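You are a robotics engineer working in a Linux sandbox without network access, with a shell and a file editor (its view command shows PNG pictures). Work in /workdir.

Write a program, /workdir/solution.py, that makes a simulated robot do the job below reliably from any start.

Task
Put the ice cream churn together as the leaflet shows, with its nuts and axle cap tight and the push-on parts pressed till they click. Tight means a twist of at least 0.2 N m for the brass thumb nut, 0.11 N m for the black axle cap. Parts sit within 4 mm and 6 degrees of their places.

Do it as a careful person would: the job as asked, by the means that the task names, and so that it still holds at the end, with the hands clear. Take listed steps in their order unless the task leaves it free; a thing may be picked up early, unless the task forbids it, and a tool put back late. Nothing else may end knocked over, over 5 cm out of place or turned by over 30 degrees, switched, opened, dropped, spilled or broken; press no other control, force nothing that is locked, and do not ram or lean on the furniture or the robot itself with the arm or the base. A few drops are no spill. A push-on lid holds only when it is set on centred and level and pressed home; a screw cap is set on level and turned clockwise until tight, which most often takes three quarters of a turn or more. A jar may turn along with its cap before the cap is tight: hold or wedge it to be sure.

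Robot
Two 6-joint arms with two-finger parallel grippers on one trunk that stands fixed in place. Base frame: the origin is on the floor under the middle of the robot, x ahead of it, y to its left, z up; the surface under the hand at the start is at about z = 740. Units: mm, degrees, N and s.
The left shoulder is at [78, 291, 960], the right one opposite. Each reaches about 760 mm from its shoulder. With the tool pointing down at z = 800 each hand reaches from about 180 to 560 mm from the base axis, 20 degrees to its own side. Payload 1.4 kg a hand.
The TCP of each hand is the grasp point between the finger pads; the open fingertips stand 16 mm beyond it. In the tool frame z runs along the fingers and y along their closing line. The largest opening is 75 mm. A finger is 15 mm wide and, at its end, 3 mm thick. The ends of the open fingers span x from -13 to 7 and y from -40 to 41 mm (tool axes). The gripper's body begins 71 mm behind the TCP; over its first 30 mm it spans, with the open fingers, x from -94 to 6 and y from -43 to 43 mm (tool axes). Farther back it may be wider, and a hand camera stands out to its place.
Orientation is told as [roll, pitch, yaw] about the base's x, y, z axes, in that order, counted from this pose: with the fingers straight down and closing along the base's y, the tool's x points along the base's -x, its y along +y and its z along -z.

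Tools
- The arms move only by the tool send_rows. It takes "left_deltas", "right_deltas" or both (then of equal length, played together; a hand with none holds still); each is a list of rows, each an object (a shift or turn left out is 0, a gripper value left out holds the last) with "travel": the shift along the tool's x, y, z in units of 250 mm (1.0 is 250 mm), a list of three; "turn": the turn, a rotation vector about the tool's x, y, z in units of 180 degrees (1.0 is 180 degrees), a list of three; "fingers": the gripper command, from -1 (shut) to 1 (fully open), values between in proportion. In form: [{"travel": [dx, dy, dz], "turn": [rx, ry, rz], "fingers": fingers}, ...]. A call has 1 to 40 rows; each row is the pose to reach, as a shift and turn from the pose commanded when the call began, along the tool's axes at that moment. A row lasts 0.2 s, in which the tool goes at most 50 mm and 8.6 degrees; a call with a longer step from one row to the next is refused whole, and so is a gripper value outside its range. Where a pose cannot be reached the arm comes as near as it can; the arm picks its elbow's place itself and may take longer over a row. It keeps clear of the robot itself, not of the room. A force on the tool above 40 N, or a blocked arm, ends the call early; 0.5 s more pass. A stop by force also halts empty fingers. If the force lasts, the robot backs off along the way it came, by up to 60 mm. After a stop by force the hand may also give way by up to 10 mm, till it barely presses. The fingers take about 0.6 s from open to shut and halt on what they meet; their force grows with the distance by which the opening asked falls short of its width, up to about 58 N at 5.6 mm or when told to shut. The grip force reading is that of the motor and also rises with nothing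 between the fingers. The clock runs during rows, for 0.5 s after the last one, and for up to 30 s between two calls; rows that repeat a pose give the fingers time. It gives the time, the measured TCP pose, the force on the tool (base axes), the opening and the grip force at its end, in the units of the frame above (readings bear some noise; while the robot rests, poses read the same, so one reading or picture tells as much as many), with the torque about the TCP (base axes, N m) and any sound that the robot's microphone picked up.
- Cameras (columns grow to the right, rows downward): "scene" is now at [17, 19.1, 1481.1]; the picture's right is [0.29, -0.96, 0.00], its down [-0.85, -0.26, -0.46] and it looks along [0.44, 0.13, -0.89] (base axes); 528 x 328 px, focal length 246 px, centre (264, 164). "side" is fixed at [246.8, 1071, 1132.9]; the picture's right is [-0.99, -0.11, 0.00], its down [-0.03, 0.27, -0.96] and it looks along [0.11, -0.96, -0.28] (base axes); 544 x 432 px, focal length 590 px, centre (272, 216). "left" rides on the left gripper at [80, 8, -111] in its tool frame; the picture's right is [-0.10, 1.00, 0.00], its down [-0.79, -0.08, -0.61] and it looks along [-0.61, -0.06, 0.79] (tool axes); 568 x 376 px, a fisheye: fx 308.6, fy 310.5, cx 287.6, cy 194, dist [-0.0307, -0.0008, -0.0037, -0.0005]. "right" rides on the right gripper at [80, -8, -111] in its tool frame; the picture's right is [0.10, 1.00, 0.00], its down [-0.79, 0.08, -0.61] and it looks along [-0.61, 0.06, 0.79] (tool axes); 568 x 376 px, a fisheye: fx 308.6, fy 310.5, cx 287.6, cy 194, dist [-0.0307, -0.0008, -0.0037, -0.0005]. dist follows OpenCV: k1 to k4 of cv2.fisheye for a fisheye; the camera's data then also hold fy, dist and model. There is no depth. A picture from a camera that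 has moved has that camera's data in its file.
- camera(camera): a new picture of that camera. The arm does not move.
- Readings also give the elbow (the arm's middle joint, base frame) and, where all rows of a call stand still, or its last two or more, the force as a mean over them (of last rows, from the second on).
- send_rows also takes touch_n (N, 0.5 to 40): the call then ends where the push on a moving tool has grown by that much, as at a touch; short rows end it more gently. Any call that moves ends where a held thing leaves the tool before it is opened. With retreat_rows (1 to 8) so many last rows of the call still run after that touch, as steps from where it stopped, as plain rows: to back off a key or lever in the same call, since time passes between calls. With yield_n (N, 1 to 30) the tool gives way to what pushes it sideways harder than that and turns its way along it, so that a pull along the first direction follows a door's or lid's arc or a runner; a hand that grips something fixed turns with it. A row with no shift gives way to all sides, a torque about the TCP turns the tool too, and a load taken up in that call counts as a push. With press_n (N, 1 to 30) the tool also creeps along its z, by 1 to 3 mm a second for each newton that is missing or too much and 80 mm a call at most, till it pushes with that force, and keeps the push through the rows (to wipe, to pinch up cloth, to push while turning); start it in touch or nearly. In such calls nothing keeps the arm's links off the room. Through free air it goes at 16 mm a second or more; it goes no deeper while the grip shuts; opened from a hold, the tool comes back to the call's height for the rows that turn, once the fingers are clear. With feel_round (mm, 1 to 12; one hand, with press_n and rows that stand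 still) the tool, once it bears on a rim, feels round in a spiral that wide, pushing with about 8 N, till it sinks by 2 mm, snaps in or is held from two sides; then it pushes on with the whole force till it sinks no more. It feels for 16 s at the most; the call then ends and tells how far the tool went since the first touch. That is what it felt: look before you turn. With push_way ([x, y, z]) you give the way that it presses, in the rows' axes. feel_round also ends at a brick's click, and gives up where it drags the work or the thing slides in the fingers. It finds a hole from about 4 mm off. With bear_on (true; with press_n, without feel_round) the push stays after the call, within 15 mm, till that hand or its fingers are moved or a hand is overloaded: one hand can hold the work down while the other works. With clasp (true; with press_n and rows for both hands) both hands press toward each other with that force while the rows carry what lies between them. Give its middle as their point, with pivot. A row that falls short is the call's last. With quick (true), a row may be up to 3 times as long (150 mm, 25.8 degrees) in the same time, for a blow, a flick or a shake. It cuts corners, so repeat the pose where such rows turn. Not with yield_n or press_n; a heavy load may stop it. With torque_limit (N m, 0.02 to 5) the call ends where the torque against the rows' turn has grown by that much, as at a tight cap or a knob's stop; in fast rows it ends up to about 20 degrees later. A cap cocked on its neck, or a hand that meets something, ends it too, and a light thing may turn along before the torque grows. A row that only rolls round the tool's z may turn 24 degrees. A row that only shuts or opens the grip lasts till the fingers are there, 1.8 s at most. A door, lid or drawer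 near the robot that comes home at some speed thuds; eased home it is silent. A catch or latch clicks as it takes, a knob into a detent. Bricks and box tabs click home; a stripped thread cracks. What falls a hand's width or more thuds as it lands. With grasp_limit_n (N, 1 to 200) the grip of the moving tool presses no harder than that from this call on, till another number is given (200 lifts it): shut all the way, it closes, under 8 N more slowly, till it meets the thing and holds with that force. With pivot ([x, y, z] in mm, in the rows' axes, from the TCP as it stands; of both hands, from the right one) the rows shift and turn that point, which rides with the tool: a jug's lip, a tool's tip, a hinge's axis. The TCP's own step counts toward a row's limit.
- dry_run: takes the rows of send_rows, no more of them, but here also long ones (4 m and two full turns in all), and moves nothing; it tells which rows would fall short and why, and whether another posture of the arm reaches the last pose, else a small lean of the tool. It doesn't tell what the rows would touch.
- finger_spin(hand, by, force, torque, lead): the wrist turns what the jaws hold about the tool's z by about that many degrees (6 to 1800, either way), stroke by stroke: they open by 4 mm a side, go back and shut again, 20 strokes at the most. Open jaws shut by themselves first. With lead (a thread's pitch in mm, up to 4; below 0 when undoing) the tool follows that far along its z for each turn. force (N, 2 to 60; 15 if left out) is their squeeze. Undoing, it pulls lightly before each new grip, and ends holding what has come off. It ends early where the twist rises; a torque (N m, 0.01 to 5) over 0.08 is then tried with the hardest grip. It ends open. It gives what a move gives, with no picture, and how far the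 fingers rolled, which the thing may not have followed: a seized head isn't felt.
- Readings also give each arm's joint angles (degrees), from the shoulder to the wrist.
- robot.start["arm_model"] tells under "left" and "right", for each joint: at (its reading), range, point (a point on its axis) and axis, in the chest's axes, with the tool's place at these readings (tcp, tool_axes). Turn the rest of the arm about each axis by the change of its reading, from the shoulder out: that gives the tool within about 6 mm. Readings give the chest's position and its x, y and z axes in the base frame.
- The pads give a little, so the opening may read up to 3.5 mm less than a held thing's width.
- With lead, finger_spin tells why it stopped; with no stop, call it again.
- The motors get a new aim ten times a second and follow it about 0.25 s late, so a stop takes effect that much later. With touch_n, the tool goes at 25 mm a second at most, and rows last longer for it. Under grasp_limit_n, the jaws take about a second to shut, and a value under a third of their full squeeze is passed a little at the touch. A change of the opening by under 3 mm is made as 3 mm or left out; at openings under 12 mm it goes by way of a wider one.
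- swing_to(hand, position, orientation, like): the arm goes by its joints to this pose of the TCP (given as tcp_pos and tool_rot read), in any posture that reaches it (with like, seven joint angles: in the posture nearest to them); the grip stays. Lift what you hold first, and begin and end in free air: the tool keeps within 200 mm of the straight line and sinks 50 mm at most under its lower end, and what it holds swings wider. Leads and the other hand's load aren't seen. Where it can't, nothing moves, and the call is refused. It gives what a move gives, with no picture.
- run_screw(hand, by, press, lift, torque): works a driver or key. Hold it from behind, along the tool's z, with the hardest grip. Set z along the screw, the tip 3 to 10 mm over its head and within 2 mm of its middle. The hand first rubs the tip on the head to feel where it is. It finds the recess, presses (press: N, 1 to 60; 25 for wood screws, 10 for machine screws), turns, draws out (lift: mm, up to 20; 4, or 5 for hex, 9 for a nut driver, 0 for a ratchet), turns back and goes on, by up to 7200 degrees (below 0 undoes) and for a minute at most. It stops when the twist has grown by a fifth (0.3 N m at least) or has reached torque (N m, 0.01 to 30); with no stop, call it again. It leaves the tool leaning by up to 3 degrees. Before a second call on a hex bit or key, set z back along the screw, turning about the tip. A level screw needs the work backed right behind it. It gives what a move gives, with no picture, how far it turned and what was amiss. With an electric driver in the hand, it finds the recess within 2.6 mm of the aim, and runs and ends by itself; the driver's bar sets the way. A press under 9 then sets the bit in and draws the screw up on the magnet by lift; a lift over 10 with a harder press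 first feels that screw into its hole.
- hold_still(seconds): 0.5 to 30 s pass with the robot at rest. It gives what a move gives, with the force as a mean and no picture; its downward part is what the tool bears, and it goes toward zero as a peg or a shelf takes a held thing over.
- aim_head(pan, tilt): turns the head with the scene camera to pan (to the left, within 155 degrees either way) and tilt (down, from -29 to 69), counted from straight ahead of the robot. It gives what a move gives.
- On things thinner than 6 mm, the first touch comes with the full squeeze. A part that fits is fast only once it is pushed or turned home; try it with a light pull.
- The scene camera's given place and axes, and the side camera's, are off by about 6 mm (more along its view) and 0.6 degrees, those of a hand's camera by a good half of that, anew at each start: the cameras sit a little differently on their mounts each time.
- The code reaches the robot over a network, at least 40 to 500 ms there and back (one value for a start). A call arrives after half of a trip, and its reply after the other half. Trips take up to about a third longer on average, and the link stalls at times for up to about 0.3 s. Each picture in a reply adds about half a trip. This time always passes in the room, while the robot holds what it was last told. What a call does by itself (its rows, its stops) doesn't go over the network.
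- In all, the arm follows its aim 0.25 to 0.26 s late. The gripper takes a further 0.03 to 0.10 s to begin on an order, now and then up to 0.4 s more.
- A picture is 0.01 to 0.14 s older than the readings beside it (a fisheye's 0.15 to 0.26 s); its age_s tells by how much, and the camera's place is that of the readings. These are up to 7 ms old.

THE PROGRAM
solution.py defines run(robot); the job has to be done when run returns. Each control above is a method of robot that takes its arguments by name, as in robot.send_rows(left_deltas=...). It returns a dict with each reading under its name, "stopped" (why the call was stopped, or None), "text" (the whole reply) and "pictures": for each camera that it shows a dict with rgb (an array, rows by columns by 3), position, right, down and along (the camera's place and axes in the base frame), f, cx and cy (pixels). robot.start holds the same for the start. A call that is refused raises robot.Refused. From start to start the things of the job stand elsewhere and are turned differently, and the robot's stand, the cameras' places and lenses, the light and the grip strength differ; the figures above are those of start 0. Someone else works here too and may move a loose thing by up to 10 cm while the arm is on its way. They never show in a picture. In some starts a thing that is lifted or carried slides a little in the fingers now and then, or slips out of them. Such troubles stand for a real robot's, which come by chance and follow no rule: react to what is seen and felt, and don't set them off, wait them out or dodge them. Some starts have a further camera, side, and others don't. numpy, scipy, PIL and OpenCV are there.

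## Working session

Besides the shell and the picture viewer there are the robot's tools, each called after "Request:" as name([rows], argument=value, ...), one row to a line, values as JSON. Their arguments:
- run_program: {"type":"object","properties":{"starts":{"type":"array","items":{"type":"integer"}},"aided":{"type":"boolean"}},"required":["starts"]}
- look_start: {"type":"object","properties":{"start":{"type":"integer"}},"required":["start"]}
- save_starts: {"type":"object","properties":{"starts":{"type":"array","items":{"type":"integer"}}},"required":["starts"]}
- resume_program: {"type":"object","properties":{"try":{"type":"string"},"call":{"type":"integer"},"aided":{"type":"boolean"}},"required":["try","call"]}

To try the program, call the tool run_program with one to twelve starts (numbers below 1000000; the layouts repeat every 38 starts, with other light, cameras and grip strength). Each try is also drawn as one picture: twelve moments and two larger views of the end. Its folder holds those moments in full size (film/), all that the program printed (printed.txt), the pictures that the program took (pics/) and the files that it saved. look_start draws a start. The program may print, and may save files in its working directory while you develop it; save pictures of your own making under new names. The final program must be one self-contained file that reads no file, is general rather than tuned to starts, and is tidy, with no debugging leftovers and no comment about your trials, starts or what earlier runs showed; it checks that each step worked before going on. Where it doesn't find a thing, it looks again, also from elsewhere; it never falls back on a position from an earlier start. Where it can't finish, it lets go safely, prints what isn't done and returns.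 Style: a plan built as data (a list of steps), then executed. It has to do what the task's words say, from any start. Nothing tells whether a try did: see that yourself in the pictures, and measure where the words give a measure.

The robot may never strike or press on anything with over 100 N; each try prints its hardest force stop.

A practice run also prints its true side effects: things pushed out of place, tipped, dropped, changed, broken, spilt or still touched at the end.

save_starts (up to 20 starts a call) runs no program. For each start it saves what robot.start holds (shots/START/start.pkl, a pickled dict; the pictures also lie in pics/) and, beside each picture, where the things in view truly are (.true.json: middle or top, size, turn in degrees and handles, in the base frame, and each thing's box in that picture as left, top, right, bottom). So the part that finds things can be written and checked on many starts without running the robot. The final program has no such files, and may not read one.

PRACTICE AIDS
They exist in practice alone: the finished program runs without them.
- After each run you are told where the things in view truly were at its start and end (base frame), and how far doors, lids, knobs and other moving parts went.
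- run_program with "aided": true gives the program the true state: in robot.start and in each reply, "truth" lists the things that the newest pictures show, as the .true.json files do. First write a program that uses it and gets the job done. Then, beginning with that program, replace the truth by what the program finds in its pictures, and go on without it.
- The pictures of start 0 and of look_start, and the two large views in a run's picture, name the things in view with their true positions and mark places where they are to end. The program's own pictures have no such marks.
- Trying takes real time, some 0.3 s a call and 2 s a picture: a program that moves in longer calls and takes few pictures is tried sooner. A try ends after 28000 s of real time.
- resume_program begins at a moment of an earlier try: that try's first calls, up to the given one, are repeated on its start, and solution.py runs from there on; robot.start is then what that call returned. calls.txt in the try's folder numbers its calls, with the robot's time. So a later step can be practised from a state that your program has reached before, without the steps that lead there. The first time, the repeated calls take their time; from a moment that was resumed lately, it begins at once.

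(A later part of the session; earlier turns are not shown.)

Request:
run_program(starts=[272,273,274,275,276,277,278,279,280,281,282,283])

```text
start 272: the program ran to its end; ended at 2087 s after 1026 calls; force stops 0; side effects: none; picture: runs/057_start272/film.png
truly, at the start (base frame, mm): wooden churn pail middle [397.0, 111.0, 815.0], turned 31.0 degrees; cream can middle [487.0, 473.0, 799.0], turned 98.0 degrees; white dasher middle [467.0, 353.0, 817.0], turned 8.0 degrees; can lid middle [369.0, 408.0, 759.0], turned -95.0 degrees; green gear bridge middle [220.0, 482.0, 774.0], turned -80.0 degrees; large yellow gear middle [309.0, -181.0, 762.0], turned -86.0 degrees; brass thumb nut middle [448.0, -339.0, 755.0], turned 156.0 degrees; brass thumb nut middle [211.0, -263.0, 755.0], turned -141.0 degrees; small orange gear middle [243.0, -319.0, 753.0], turned -86.0 degrees; clear gear cover middle [319.0, -280.0, 757.0], turned -86.0 degrees; green crank middle [397.0, -156.0, 760.0], turned -99.0 degrees; black axle cap middle [398.0, -303.0, 756.0], turned -86.0 degrees; red crank grip middle [538.0, -99.0, 751.0], turned 22.0 degrees; blue gear board middle [339.0, -247.0, 745.0], turned -86.0 degrees; grey can board middle [377.0, 408.0, 747.0], turned -95.0 degrees; churn leaflet middle [703.0, 77.0, 873.0], turned -89.0 degrees
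truly, at the end (base frame, mm): wooden churn pail middle [358.0, 101.0, 815.0], turned 53.0 degrees; cream can middle [358.0, 102.0, 800.0], turned 17.0 degrees; white dasher middle [358.0, 101.0, 823.0], turned -37.0 degrees; can lid middle [359.0, 102.0, 855.0], turned -107.0 degrees; green gear bridge middle [357.0, 101.0, 895.0], turned 53.0 degrees; large yellow gear middle [379.0, 130.0, 896.0], turned -49.0 degrees; brass thumb nut middle [304.0, 29.0, 885.0], turned 14.0 degrees; brass thumb nut middle [413.0, 173.0, 885.0], turned -123.0 degrees; small orange gear middle [358.0, 101.0, 887.0], turned 138.0 degrees; clear gear cover middle [370.0, 119.0, 888.0], turned 53.0 degrees; green crank middle [402.0, 113.0, 910.0], turned 52.0 degrees; black axle cap middle [379.0, 130.0, 919.0], turned 169.0 degrees; red crank grip middle [427.0, 93.0, 927.0], turned -90.0 degrees; grey can board middle [377.0, 408.0, 747.0], turned -95.0 degrees; blue gear board middle [339.0, -247.0, 745.0], turned -86.0 degrees
lid: the lid has moved
The churn is put together.

start 273: the program ran to its end; ended at 2082 s after 1163 calls; force stops 0; side effects: none; picture: runs/057_start273/film.png
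truly, at the start (base frame, mm): wooden churn pail middle [370.0, 183.0, 815.0], turned -79.0 degrees; cream can middle [535.0, 554.0, 798.0], turned -108.0 degrees; white dasher middle [507.0, 427.0, 817.0], turned 140.0 degrees; can lid middle [423.0, 527.0, 759.0], turned -108.0 degrees; green gear bridge middle [325.0, 597.0, 780.0], turned 73.0 degrees; large yellow gear middle [372.0, -86.0, 762.0], turned -95.0 degrees; brass thumb nut middle [236.0, 0.0, 747.0], turned -5.0 degrees; brass thumb nut middle [303.0, -40.0, 755.0], turned -140.0 degrees; small orange gear middle [283.0, -245.0, 753.0], turned -147.0 degrees; clear gear cover middle [366.0, -185.0, 757.0], turned -95.0 degrees; green crank middle [450.0, -114.0, 760.0], turned -5.0 degrees; black axle cap middle [441.0, -220.0, 756.0], turned -95.0 degrees; red crank grip middle [526.0, -122.0, 761.0], turned 174.0 degrees; blue gear board middle [391.0, -156.0, 745.0], turned -95.0 degrees; grey can board middle [431.0, 525.0, 747.0], turned -108.0 degrees; churn leaflet middle [690.0, 69.0, 873.0], turned -94.0 degrees
truly, at the end (base frame, mm): wooden churn pail middle [311.0, 123.0, 815.0], turned -114.0 degrees; cream can middle [311.0, 124.0, 800.0], turned 130.0 degrees; white dasher middle [310.0, 124.0, 823.0], turned 97.0 degrees; can lid middle [311.0, 124.0, 855.0], turned 142.0 degrees; green gear bridge middle [310.0, 124.0, 895.0], turned 66.0 degrees; large yellow gear middle [325.0, 157.0, 896.0], turned -56.0 degrees; brass thumb nut middle [274.0, 41.0, 885.0], turned -77.0 degrees; brass thumb nut middle [347.0, 206.0, 885.0], turned 30.0 degrees; small orange gear middle [310.0, 124.0, 887.0], turned 105.0 degrees; clear gear cover middle [319.0, 144.0, 888.0], turned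 66.0 degrees; green crank middle [351.0, 145.0, 910.0], turned 64.0 degrees; black axle cap middle [325.0, 157.0, 919.0], turned 24.0 degrees; red crank grip middle [380.0, 131.0, 927.0], turned 97.0 degrees; grey can board middle [431.0, 525.0, 747.0], turned -108.0 degrees; blue gear board middle [391.0, -156.0, 745.0], turned -95.0 degrees
nut: the nut has moved
The churn is put together.

start 274: the program ran to its end; ended at 1910 s after 1029 calls; force stops 0; side effects: none; picture: runs/057_start274/film.png
truly, at the start (base frame, mm): wooden churn pail middle [494.0, 108.0, 815.0], turned 178.0 degrees; cream can middle [724.0, 469.0, 790.0], turned -33.0 degrees; white dasher middle [577.0, 276.0, 810.0], turned -96.0 degrees; can lid middle [472.0, 423.0, 759.0], turned -81.0 degrees; green gear bridge middle [381.0, 408.0, 780.0], turned -81.0 degrees; large yellow gear middle [443.0, -121.0, 762.0], turned -49.0 degrees; brass thumb nut middle [376.0, -145.0, 755.0], turned -81.0 degrees; brass thumb nut middle [386.0, -210.0, 755.0], turned -81.0 degrees; small orange gear middle [365.0, -281.0, 753.0], turned 134.0 degrees; clear gear cover middle [469.0, -232.0, 757.0], turned -81.0 degrees; green crank middle [533.0, -143.0, 760.0], turned 9.0 degrees; black axle cap middle [550.0, -248.0, 756.0], turned -81.0 degrees; red crank grip middle [691.0, -113.0, 751.0], turned -9.0 degrees; grey can board middle [480.0, 424.0, 747.0], turned -81.0 degrees; blue gear board middle [486.0, -198.0, 745.0], turned -81.0 degrees
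truly, at the end (base frame, mm): wooden churn pail middle [386.0, 80.0, 815.0], turned -163.0 degrees; cream can middle [385.0, 80.0, 800.0], turned -41.0 degrees; white dasher middle [384.0, 82.0, 823.0], turned -117.0 degrees; can lid middle [384.0, 81.0, 855.0], turned -166.0 degrees; green gear bridge middle [384.0, 81.0, 895.0], turned -163.0 degrees; large yellow gear middle [350.0, 70.0, 896.0], turned -171.0 degrees; brass thumb nut middle [471.0, 107.0, 885.0], turned -61.0 degrees; brass thumb nut middle [300.0, 53.0, 885.0], turned -28.0 degrees; small orange gear middle [384.0, 82.0, 887.0], turned -178.0 degrees; clear gear cover middle [363.0, 74.0, 888.0], turned -163.0 degrees; green crank middle [342.0, 97.0, 910.0], turned -163.0 degrees; black axle cap middle [350.0, 70.0, 919.0], turned -20.0 degrees; red crank grip middle [332.0, 128.0, 927.0], turned -118.0 degrees; grey can board middle [480.0, 424.0, 747.0], turned -81.0 degrees
The churn is put together.

start 275: the program ran to its end; ended at 2012 s after 1016 calls; force stops 0; side effects: none; picture: runs/057_start275/film.png
truly, at the start (base frame, mm): wooden churn pail middle [540.0, 98.0, 815.0], turned -66.0 degrees; cream can middle [600.0, 459.0, 798.0], turned -99.0 degrees; white dasher middle [581.0, 341.0, 817.0], turned -99.0 degrees; can lid middle [493.0, 415.0, 759.0], turned -99.0 degrees; green gear bridge middle [365.0, 479.0, 777.0], turned -116.0 degrees; large yellow gear middle [449.0, -169.0, 762.0], turned -88.0 degrees; brass thumb nut middle [353.0, -135.0, 755.0], turned -10.0 degrees; brass thumb nut middle [348.0, -307.0, 755.0], turned -61.0 degrees; small orange gear middle [394.0, -180.0, 753.0], turned -83.0 degrees; clear gear cover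 middle [454.0, -268.0, 757.0], turned -88.0 degrees; green crank middle [529.0, -188.0, 760.0], turned 2.0 degrees; black axle cap middle [516.0, -295.0, 756.0], turned -12.0 degrees; red crank grip middle [594.0, -282.0, 760.0], turned 126.0 degrees; blue gear board middle [476.0, -236.0, 745.0], turned -88.0 degrees; grey can board middle [501.0, 414.0, 747.0], turned -99.0 degrees
truly, at the end (base frame, mm): wooden churn pail middle [392.0, 22.0, 815.0], turned -67.0 degrees; cream can middle [391.0, 24.0, 800.0], turned -177.0 degrees; white dasher middle [390.0, 23.0, 823.0], turned -144.0 degrees; can lid middle [390.0, 24.0, 855.0], turned 157.0 degrees; green gear bridge middle [391.0, 23.0, 895.0], turned 113.0 degrees; large yellow gear middle [377.0, 56.0, 896.0], turned 136.0 degrees; brass thumb nut middle [357.0, 105.0, 885.0], turned -151.0 degrees; brass thumb nut middle [427.0, -61.0, 885.0], turned -141.0 degrees; small orange gear middle [390.0, 23.0, 887.0], turned -133.0 degrees; clear gear cover middle [382.0, 43.0, 888.0], turned 113.0 degrees; green crank middle [403.0, 67.0, 910.0], turned 114.0 degrees; black axle cap middle [377.0, 56.0, 919.0], turned -123.0 degrees; red crank grip middle [433.0, 80.0, 927.0], turned -106.0 degrees; grey can board middle [501.0, 414.0, 747.0], turned -99.0 degrees; blue gear board middle [476.0, -236.0, 745.0], turned -88.0 degrees
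grip: the fingers did not get to the grip
The churn is put together.

start 276: the program ran to its end; ended at 2215 s after 1139 calls; force stops 0; side effects: none; picture: runs/057_start276/film.png
truly, at the start (base frame, mm): wooden churn pail middle [484.0, 45.0, 815.0], turned -40.0 degrees; cream can middle [485.0, 445.0, 798.0], turned -90.0 degrees; white dasher middle [583.0, 443.0, 809.0], turned 92.0 degrees; can lid middle [329.0, 394.0, 759.0], turned 31.0 degrees; green gear bridge middle [264.0, 72.0, 765.0], turned 123.0 degrees; large yellow gear middle [386.0, -132.0, 762.0], turned 9.0 degrees; brass thumb nut middle [250.0, -94.0, 750.0], turned 99.0 degrees; brass thumb nut middle [295.0, -220.0, 755.0], turned -90.0 degrees; small orange gear middle [282.0, -318.0, 753.0], turned 19.0 degrees; clear gear cover middle [373.0, -256.0, 757.0], turned -90.0 degrees; green crank middle [450.0, -178.0, 760.0], turned 0.0 degrees; black axle cap middle [449.0, -262.0, 756.0], turned -45.0 degrees; red crank grip middle [584.0, -176.0, 752.0], turned -89.0 degrees; blue gear board middle [395.0, -225.0, 745.0], turned -90.0 degrees; grey can board middle [395.0, 385.0, 747.0], turned -90.0 degrees
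truly, at the end (base frame, mm): wooden churn pail middle [456.0, 33.0, 815.0], turned 20.0 degrees; cream can middle [456.0, 34.0, 800.0], turned -128.0 degrees; white dasher middle [455.0, 33.0, 823.0], turned 51.0 degrees; can lid middle [455.0, 33.0, 855.0], turned 159.0 degrees; green gear bridge middle [456.0, 33.0, 895.0], turned -160.0 degrees; large yellow gear middle [422.0, 21.0, 896.0], turned -11.0 degrees; brass thumb nut middle [541.0, 64.0, 885.0], turned -92.0 degrees; brass thumb nut middle [371.0, 3.0, 885.0], turned 30.0 degrees; small orange gear middle [455.0, 33.0, 887.0], turned -12.0 degrees; clear gear cover middle [435.0, 26.0, 888.0], turned -160.0 degrees; green crank middle [412.0, 48.0, 910.0], turned -159.0 degrees; black axle cap middle [422.0, 21.0, 919.0], turned -164.0 degrees; red crank grip middle [400.0, 78.0, 927.0], turned -168.0 degrees; grey can board middle [395.0, 385.0, 747.0], turned -90.0 degrees; blue gear board middle [395.0, -225.0, 745.0], turned -90.0 degrees
The churn is put together.

start 277: the program ran to its end; ended at 1915 s after 1015 calls; force stops 0; side effects: none; picture: runs/057_start277/film.png
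truly, at the start (base frame, mm): wooden churn pail middle [409.0, 38.0, 815.0], turned 31.0 degrees; cream can middle [545.0, 472.0, 798.0], turned -80.0 degrees; white dasher middle [530.0, 227.0, 809.0], turned -87.0 degrees; can lid middle [459.0, 396.0, 759.0], turned -80.0 degrees; green gear bridge middle [346.0, 366.0, 780.0], turned 100.0 degrees; large yellow gear middle [398.0, -158.0, 762.0], turned -89.0 degrees; brass thumb nut middle [471.0, -329.0, 755.0], turned -20.0 degrees; brass thumb nut middle [291.0, -213.0, 755.0], turned 90.0 degrees; small orange gear middle [344.0, -322.0, 753.0], turned -111.0 degrees; clear gear cover middle [402.0, -257.0, 757.0], turned -89.0 degrees; green crank middle [478.0, -179.0, 760.0], turned 1.0 degrees; black axle cap middle [332.0, -265.0, 756.0], turned -163.0 degrees; red crank grip middle [613.0, -56.0, 751.0], turned 12.0 degrees; grey can board middle [467.0, 398.0, 747.0], turned -80.0 degrees; blue gear board middle [424.0, -226.0, 745.0], turned -89.0 degrees
truly, at the end (base frame, mm): wooden churn pail middle [408.0, 38.0, 815.0], turned 30.0 degrees; cream can middle [408.0, 38.0, 800.0], turned -96.0 degrees; white dasher middle [408.0, 38.0, 823.0], turned -120.0 degrees; can lid middle [408.0, 38.0, 855.0], turned -155.0 degrees; green gear bridge middle [408.0, 39.0, 895.0], turned -150.0 degrees; large yellow gear middle [377.0, 21.0, 896.0], turned -107.0 degrees; brass thumb nut middle [486.0, 83.0, 885.0], turned 66.0 degrees; brass thumb nut middle [331.0, -7.0, 885.0], turned 6.0 degrees; small orange gear middle [408.0, 38.0, 887.0], turned -115.0 degrees; clear gear cover middle [389.0, 28.0, 888.0], turned -151.0 degrees; green crank middle [362.0, 46.0, 910.0], turned -149.0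 degrees; black axle cap middle [377.0, 21.0, 919.0], turned -21.0 degrees; red crank grip middle [345.0, 73.0, 927.0], turned 81.0 degrees; grey can board middle [467.0, 398.0, 747.0], turned -80.0 degrees; blue gear board middle [424.0, -226.0, 745.0], turned -89.0 degrees
The churn is put together.

start 278: the program ran to its end; ended at 2007 s after 1077 calls; force stops 0; side effects: none; picture: runs/057_start278/film.png
truly, at the start (base frame, mm): wooden churn pail middle [526.0, 42.0, 815.0], turned -49.0 degrees; cream can middle [515.0, 391.0, 798.0], turned -88.0 degrees; white dasher middle [656.0, 286.0, 809.0], turned -105.0 degrees; can lid middle [419.0, 328.0, 759.0], turned -88.0 degrees; green gear bridge middle [327.0, 325.0, 780.0], turned -88.0 degrees; large yellow gear middle [366.0, -202.0, 762.0], turned 169.0 degrees; brass thumb nut middle [285.0, -254.0, 750.0], turned 159.0 degrees; brass thumb nut middle [401.0, -350.0, 755.0], turned -138.0 degrees; small orange gear middle [358.0, -299.0, 753.0], turned 165.0 degrees; clear gear cover middle [498.0, -360.0, 757.0], turned -179.0 degrees; green crank middle [500.0, -228.0, 760.0], turned 0.0 degrees; black axle cap middle [573.0, -372.0, 756.0], turned -13.0 degrees; red crank grip middle [648.0, -167.0, 751.0], turned 103.0 degrees; grey can board middle [427.0, 328.0, 747.0], turned -88.0 degrees; blue gear board middle [445.0, -275.0, 745.0], turned -90.0 degrees
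truly, at the end (base frame, mm): wooden churn pail middle [375.0, -4.0, 815.0], turned -50.0 degrees; cream can middle [374.0, -3.0, 800.0], turned -166.0 degrees; white dasher middle [373.0, -2.0, 823.0], turned -155.0 degrees; can lid middle [373.0, -2.0, 855.0], turned -37.0 degrees; green gear bridge middle [374.0, -3.0, 895.0], turned 130.0 degrees; large yellow gear middle [351.0, 24.0, 896.0], turned 16.0 degrees; brass thumb nut middle [433.0, -73.0, 885.0], turned 83.0 degrees; brass thumb nut middle [316.0, 64.0, 885.0], turned 89.0 degrees; small orange gear middle [373.0, -2.0, 887.0], turned -84.0 degrees; clear gear cover middle [360.0, 14.0, 888.0], turned 130.0 degrees; green crank middle [373.0, 43.0, 910.0], turned 130.0 degrees; black axle cap middle [351.0, 24.0, 919.0], turned 141.0 degrees; red crank grip middle [398.0, 63.0, 927.0], turned 180.0 degrees; grey can board middle [427.0, 328.0, 747.0], turned -88.0 degrees; blue gear board middle [445.0, -275.0, 745.0], turned -90.0 degrees
lid: the lid has moved
The churn is put together.

start 279: the program ran to its end; ended at 2438 s after 1205 calls; force stops 0; side effects: none; picture: runs/057_start279/film.png
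truly, at the start (base frame, mm): wooden churn pail middle [498.0, 196.0, 815.0], turned 142.0 degrees; cream can middle [551.0, 578.0, 798.0], turned -84.0 degrees; white dasher middle [565.0, 458.0, 817.0], turned -84.0 degrees; can lid middle [461.0, 507.0, 759.0], turned -84.0 degrees; green gear bridge middle [317.0, 535.0, 776.0], turned 70.0 degrees; large yellow gear middle [424.0, -49.0, 762.0], turned -93.0 degrees; brass thumb nut middle [285.0, -101.0, 750.0], turned -45.0 degrees; brass thumb nut middle [346.0, -108.0, 755.0], turned -93.0 degrees; small orange gear middle [342.0, -31.0, 753.0], turned -48.0 degrees; clear gear cover middle [422.0, -148.0, 757.0], turned -93.0 degrees; green crank middle [503.0, -52.0, 760.0], turned 30.0 degrees; black axle cap middle [494.0, -193.0, 756.0], turned 50.0 degrees; red crank grip middle [543.0, -217.0, 760.0], turned 105.0 degrees; grey can board middle [469.0, 508.0, 747.0], turned -84.0 degrees; blue gear board middle [446.0, -119.0, 745.0], turned -93.0 degrees
truly, at the end (base frame, mm): wooden churn pail middle [336.0, 98.0, 815.0], turned 79.0 degrees; cream can middle [336.0, 98.0, 800.0], turned -89.0 degrees; white dasher middle [337.0, 98.0, 823.0], turned -134.0 degrees; can lid middle [337.0, 98.0, 855.0], turned -52.0 degrees; green gear bridge middle [336.0, 99.0, 895.0], turned -101.0 degrees; large yellow gear middle [329.0, 64.0, 896.0], turned -105.0 degrees; brass thumb nut middle [318.0, 9.0, 885.0], turned 113.0 degrees; brass thumb nut middle [353.0, 186.0, 885.0], turned -72.0 degrees; small orange gear middle [337.0, 98.0, 887.0], turned 166.0 degrees; clear gear cover middle [331.0, 77.0, 888.0], turned -101.0 degrees; green crank middle [300.0, 69.0, 910.0], turned -101.0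 degrees; black axle cap middle [329.0, 64.0, 919.0], turned -102.0 degrees; red crank grip middle [269.0, 76.0, 927.0], turned -161.0 degrees; grey can board middle [469.0, 508.0, 747.0], turned -84.0 degrees
bridge: the bridge does not go on
The churn is put together.

start 280: the program ran to its end; ended at 1891 s after 1076 calls; force stops 0; side effects: none; picture: runs/057_start280/film.png
truly, at the start (base frame, mm): wooden churn pail middle [411.0, 243.0, 815.0], turned 21.0 degrees; cream can middle [568.0, 558.0, 798.0], turned -111.0 degrees; white dasher middle [533.0, 428.0, 817.0], turned 110.0 degrees; can lid middle [455.0, 537.0, 759.0], turned -111.0 degrees; green gear bridge middle [369.0, 570.0, 780.0], turned -111.0 degrees; large yellow gear middle [415.0, -37.0, 762.0], turned -77.0 degrees; brass thumb nut middle [341.0, -4.0, 755.0], turned 29.0 degrees; brass thumb nut middle [327.0, -130.0, 755.0], turned -116.0 degrees; small orange gear middle [483.0, -192.0, 753.0], turned -145.0 degrees; clear gear cover middle [408.0, -131.0, 757.0], turned -83.0 degrees; green crank middle [475.0, -45.0, 760.0], turned 7.0 degrees; black axle cap middle [473.0, -117.0, 756.0], turned -92.0 degrees; red crank grip middle [628.0, -4.0, 752.0], turned 23.0 degrees; blue gear board middle [426.0, -98.0, 745.0], turned -83.0 degrees; grey can board middle [462.0, 535.0, 747.0], turned -111.0 degrees
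truly, at the end (base frame, mm): wooden churn pail middle [319.0, 174.0, 815.0], turned 54.0 degrees; cream can middle [318.0, 174.0, 800.0], turned 122.0 degrees; white dasher middle [318.0, 175.0, 823.0], turned -37.0 degrees; can lid middle [318.0, 175.0, 855.0], turned 0.0 degrees; green gear bridge middle [319.0, 175.0, 895.0], turned -126.0 degrees; large yellow gear middle [298.0, 146.0, 896.0], turned -82.0 degrees; brass thumb nut middle [266.0, 101.0, 885.0], turned -25.0 degrees; brass thumb nut middle [372.0, 247.0, 885.0], turned -126.0 degrees; small orange gear middle [318.0, 175.0, 887.0], turned -127.0 degrees; clear gear cover middle [306.0, 157.0, 888.0], turned -126.0 degrees; green crank middle [274.0, 163.0, 910.0], turned -125.0 degrees; black axle cap middle [298.0, 146.0, 919.0], turned -76.0 degrees; red crank grip middle [248.0, 181.0, 927.0], turned -106.0 degrees; grey can board middle [462.0, 534.0, 747.0], turned -111.0 degrees
The churn is put together.

start 281: the program ran to its end; ended at 2493 s after 1167 calls; force stops 0; side effects: none; picture: runs/057_start281/film.png
truly, at the start (base frame, mm): wooden churn pail middle [568.0, 202.0, 815.0], turned 123.0 degrees; cream can middle [727.0, 524.0, 795.0], turned 120.0 degrees; white dasher middle [606.0, 413.0, 817.0], turned -97.0 degrees; can lid middle [487.0, 410.0, 759.0], turned -178.0 degrees; green gear bridge middle [379.0, 374.0, 775.0], turned 82.0 degrees; large yellow gear middle [471.0, -69.0, 762.0], turned -98.0 degrees; brass thumb nut middle [361.0, -134.0, 755.0], turned 155.0 degrees; brass thumb nut middle [367.0, -185.0, 755.0], turned 74.0 degrees; small orange gear middle [545.0, -188.0, 753.0], turned 130.0 degrees; clear gear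 cover middle [460.0, -168.0, 757.0], turned -98.0 degrees; green crank middle [547.0, -102.0, 760.0], turned -8.0 degrees; black axle cap middle [574.0, -249.0, 756.0], turned 56.0 degrees; red crank grip middle [702.0, -130.0, 751.0], turned -28.0 degrees; grey can board middle [524.0, 484.0, 747.0], turned -97.0 degrees
truly, at the end (base frame, mm): wooden churn pail middle [388.0, 84.0, 815.0], turned 57.0 degrees; cream can middle [387.0, 84.0, 800.0], turned 94.0 degrees; white dasher middle [387.0, 83.0, 823.0], turned -151.0 degrees; can lid middle [387.0, 84.0, 855.0], turned 117.0 degrees; green gear bridge middle [389.0, 84.0, 895.0], turned 57.0 degrees; large yellow gear middle [409.0, 114.0, 896.0], turned 139.0 degrees; brass thumb nut middle [437.0, 159.0, 885.0], turned 1.0 degrees; brass thumb nut middle [339.0, 8.0, 885.0], turned -104.0 degrees; small orange gear middle [387.0, 83.0, 887.0], turned 30.0 degrees; clear gear cover middle [401.0, 103.0, 888.0], turned 57.0 degrees; green crank middle [433.0, 99.0, 910.0], turned 58.0 degrees; black axle cap middle [409.0, 114.0, 919.0], turned 142.0 degrees; red crank grip middle [460.0, 82.0, 927.0], turned 14.0 degrees; grey can board middle [524.0, 484.0, 747.0], turned -97.0 degrees
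dasher: the dasher has moved
The churn is put together.

start 282: the program ran to its end; ended at 1991 s after 1120 calls; force stops 0; side effects: none; picture: runs/057_start282/film.png
truly, at the start (base frame, mm): wooden churn pail middle [516.0, 54.0, 815.0], turned 175.0 degrees; cream can middle [607.0, 399.0, 798.0], turned -100.0 degrees; white dasher middle [587.0, 281.0, 817.0], turned -100.0 degrees; can lid middle [500.0, 356.0, 759.0], turned -100.0 degrees; green gear bridge middle [410.0, 372.0, 780.0], turned -100.0 degrees; large yellow gear middle [462.0, -217.0, 762.0], turned -84.0 degrees; brass thumb nut middle [379.0, -256.0, 755.0], turned 149.0 degrees; brass thumb nut middle [514.0, -387.0, 755.0], turned -167.0 degrees; small orange gear middle [401.0, -357.0, 753.0], turned -84.0 degrees; clear gear cover middle [475.0, -315.0, 757.0], turned -84.0 degrees; green crank middle [540.0, -207.0, 760.0], turned 147.0 degrees; black axle cap middle [543.0, -280.0, 756.0], turned -142.0 degrees; red crank grip middle [592.0, -338.0, 760.0], turned 28.0 degrees; blue gear board middle [494.0, -282.0, 745.0], turned -84.0 degrees; grey can board middle [508.0, 355.0, 747.0], turned -100.0 degrees
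truly, at the end (base frame, mm): wooden churn pail middle [406.0, 14.0, 815.0], turned -178.0 degrees; cream can middle [405.0, 14.0, 800.0], turned -147.0 degrees; white dasher middle [406.0, 13.0, 823.0], turned -133.0 degrees; can lid middle [405.0, 13.0, 855.0], turned -155.0 degrees; green gear bridge middle [406.0, 14.0, 895.0], turned -179.0 degrees; large yellow gear middle [371.0, 13.0, 896.0], turned -42.0 degrees; brass thumb nut middle [496.0, 16.0, 885.0], turned 52.0 degrees; brass thumb nut middle [316.0, 11.0, 885.0], turned 21.0 degrees; small orange gear middle [406.0, 13.0, 887.0], turned -58.0 degrees; clear gear cover middle [384.0, 13.0, 888.0], turned -179.0 degrees; green crank middle [371.0, 42.0, 910.0], turned 180.0 degrees; black axle cap middle [370.0, 13.0, 919.0], turned -54.0 degrees; red crank grip middle [371.0, 74.0, 927.0], turned -170.0 degrees; grey can board middle [508.0, 355.0, 747.0], turned -100.0 degrees; blue gear board middle [494.0, -281.0, 745.0], turned -84.0 degrees
can: the left arm was stopped: stopped in row 6 (left hand): the held thing left the tool; the commanded pose is now the measured one
grip: the grip has moved
The churn is put together.

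start 283: the program ran to its end; ended at 1958 s after 1016 calls; force stops 0; side effects: none; picture: runs/057_start283/film.png
truly, at the start (base frame, mm): wooden churn pail middle [500.0, 61.0, 815.0], turned -142.0 degrees; cream can middle [619.0, 439.0, 798.0], turned -91.0 degrees; white dasher middle [618.0, 319.0, 817.0], turned -91.0 degrees; can lid middle [521.0, 380.0, 759.0], turned -91.0 degrees; green gear bridge middle [394.0, 455.0, 778.0], turned -111.0 degrees; large yellow gear middle [452.0, -150.0, 762.0], turned -91.0 degrees; brass thumb nut middle [385.0, -154.0, 755.0], turned 180.0 degrees; brass thumb nut middle [368.0, -254.0, 755.0], turned 154.0 degrees; small orange gear middle [378.0, -301.0, 753.0], turned -150.0 degrees; clear gear cover middle [453.0, -249.0, 757.0], turned -91.0 degrees; green crank middle [532.0, -173.0, 760.0], turned -1.0 degrees; black axle cap middle [510.0, -302.0, 756.0], turned 92.0 degrees; red crank grip middle [594.0, -301.0, 760.0], turned -36.0 degrees; grey can board middle [529.0, 380.0, 747.0], turned -91.0 degrees; blue gear board middle [476.0, -218.0, 745.0], turned -91.0 degrees
truly, at the end (base frame, mm): wooden churn pail middle [385.0, 28.0, 815.0], turned -142.0 degrees; cream can middle [385.0, 28.0, 800.0], turned -161.0 degrees; white dasher middle [383.0, 29.0, 823.0], turned -128.0 degrees; can lid middle [384.0, 29.0, 855.0], turned -132.0 degrees; green gear bridge middle [384.0, 28.0, 895.0], turned 38.0 degrees; large yellow gear middle [413.0, 50.0, 896.0], turned -91.0 degrees; brass thumb nut middle [314.0, -27.0, 885.0], turned -6.0 degrees; brass thumb nut middle [456.0, 83.0, 885.0], turned 104.0 degrees; small orange gear middle [383.0, 29.0, 887.0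], turned -86.0 degrees; clear gear cover middle [401.0, 41.0, 888.0], turned 38.0 degrees; green crank middle [430.0, 27.0, 910.0], turned 37.0 degrees; black axle cap middle [412.0, 50.0, 919.0], turned -76.0 degrees; red crank grip middle [450.0, 1.0, 927.0], turned -71.0 degrees; grey can board middle [529.0, 380.0, 747.0], turned -91.0 degrees; blue gear board middle [476.0, -218.0, 745.0], turned -91.0 degrees
The churn is put together.
```

```bash
cd /workdir && cmp solution.py src_old6/final_057.py && echo same && wc solution.py && ls runs | tail -30 && cat dev/endcheck.py
```

```text
same
  2358  14120 112267 solution.py
054_start255
054_start256
054_start257
054_start258
054_start259
055_start260
055_start261
055_start262
055_start263
055_start264
055_start265
055_start266
055_start267
055_start268
055_start269
055_start270
055_start271
056_start264
057_start272
057_start273
057_start274
057_start275
057_start276
057_start277
057_start278
057_start279
057_start280
057_start281
057_start282
057_start283
import numpy as np,sys
# pail can dasher lid bridge large nut nut small cover crank cap grip : x y z yaw
def check(name,s):
    v=np.array(s.split(),float).reshape(13,4); N='pail can dasher lid bridge large nut nut small cover crank cap grip'.split()
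    k=round((v[4,3]-v[0,3])/180); yaw=v[0,3]+180*k; c,s_=np.cos(np.radians(yaw)),np.sin(np.radians(yaw))
    rel=(v[:,:2]-v[0,:2])@np.array([[c,-s_],[s_,c]])
    want=np.array([[0,0,815],[0,0,800],[0,0,823],[0,0,855],[0,0,895],[36,0,896],[90*np.sign(rel[6,0]),0,885],[-90*np.sign(rel[6,0]),0,885],[0,0,887],[22,0,888],[36,-29,910],[36,0,919],[36,-60,927]])
    d=np.linalg.norm(np.c_[rel,v[:,2]]-want,axis=1); w=lambda a:(a+180)%360-180
    cy=np.radians(v[10,3]-90); g=np.linalg.norm(v[12,:2]-v[11,:2]-60*np.array([np.cos(cy),np.sin(cy)]))
    print(name,'worst(no grip) %.1f %s'%(d[:12].max(),N[d[:12].argmax()]),'grip vs pail %.1f vs crank %.1f'%(d[12],g),'yaws bridge/cover/crank',w(v[[4,9,10],3]-yaw))
if __name__=='__main__':
  D={248:'366 36 815 -137 366 37 800 0 365 35 823 0 366 35 855 0 366 35 895 -137 340 10 896 0 300 -26 885 0 431 97 885 0 365 35 887 0 350 20 888 -137 321 32 910 -139 340 10 919 0 300 56 927 0',
249:'336 71 815 -139 336 72 800 0 335 72 823 0 335 71 855 0 334 71 895 41 361 94 896 0 268 11 885 0 403 130 885 0 335 72 887 0 351 85 888 41 381 73 910 43 362 95 919 0 403 50 927 0',
250:'383 5 815 16 383 4 800 0 381 4 823 0 382 4 855 0 382 5 895 15 417 14 896 0 470 29 885 0 296 -20 885 0 381 4 887 0 403 11 888 15 425 -14 910 16 417 14 919 0 433 -44 927 0',
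251:'382 56 815 34 382 55 800 0 381 56 823 0 381 56 855 0 382 55 895 -146 352 35 896 0 457 106 885 0 307 6 885 0 381 56 887 0 363 42 888 -147 334 58 910 -143 352 35 919 0 315 83 927 0',
252:'318 63 815 123 317 63 800 0 317 63 823 0 317 63 855 0 318 64 895 123 299 94 896 0 269 138 885 0 367 -13 885 0 317 63 887 0 306 83 888 123 323 110 910 123 299 94 919 0 350 127 927 0',
253:'340 80 815 -52 340 80 800 0 339 79 823 0 340 79 855 0 340 81 895 127 318 110 896 0 285 151 885 0 395 9 885 0 339 79 887 0 326 98 888 127 340 129 910 131 318 110 919 0 364 149 927 0',
254:'323 71 815 -143 322 70 800 0 322 70 823 0 321 71 855 0 322 70 895 38 350 92 896 0 394 125 885 0 251 16 885 0 322 70 887 0 339 84 888 38 368 70 910 39 350 92 919 0 389 45 927 0',
255:'406 -24 815 -177 406 -23 800 0 406 -24 823 0 406 -23 855 0 407 -23 895 -177 371 -25 896 0 496 -19 885 0 316 -29 885 0 406 -24 887 0 385 -25 888 -177 371 4 910 -179 371 -25 919 0 370 36 927 0',
256:'367 148 815 -125 365 147 800 0 365 147 823 0 364 147 855 0 366 148 895 55 387 178 896 0 315 74 885 0 419 221 885 0 365 147 887 0 379 166 888 55 409 159 910 50 387 177 919 0 434 139 927 0',
257:'401 6 815 128 400 6 800 0 400 8 823 0 400 7 855 0 402 7 895 128 379 36 896 0 346 77 885 0 457 -65 885 0 400 8 887 0 388 25 888 129 403 53 910 125 379 36 919 0 429 71 927 0',
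258:'304 170 815 -110 304 170 800 0 303 171 823 0 304 170 855 0 302 169 895 70 315 203 896 0 334 255 885 0 273 85 885 0 303 171 887 0 310 190 888 70 342 193 910 71 315 203 919 0 372 183 927 0',
259:'379 12 815 39 378 13 800 0 377 13 823 0 377 13 855 0 378 13 895 -141 350 -10 896 0 309 -45 885 0 448 69 885 0 377 13 887 0 361 -1 888 -141 332 13 910 -141 350 -10 919 0 312 38 927 0'}
  for k,s in D.items(): check(k,s)
```

```bash
cd /workdir && ls runs/057_start272 && for d in runs/057_start*; do echo "== $d"; cat $d/printed.txt | tail -20; done
```

```text
calls.txt
film
film.png
pics
printed.txt
solution.py
== runs/057_start272
lid: the lid has moved
The churn is put together.
== runs/057_start273
nut: the nut has moved
The churn is put together.
== runs/057_start274
The churn is put together.
== runs/057_start275
grip: the fingers did not get to the grip
The churn is put together.
== runs/057_start276
The churn is put together.
== runs/057_start277
The churn is put together.
== runs/057_start278
lid: the lid has moved
The churn is put together.
== runs/057_start279
bridge: the bridge does not go on
The churn is put together.
== runs/057_start280
The churn is put together.
== runs/057_start281
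dasher: the dasher has moved
The churn is put together.
== runs/057_start282
can: the left arm was stopped: stopped in row 6 (left hand): the held thing left the tool; the commanded pose is now the measured one
grip: the grip has moved
The churn is put together.
== runs/057_start283
The churn is put together.
```

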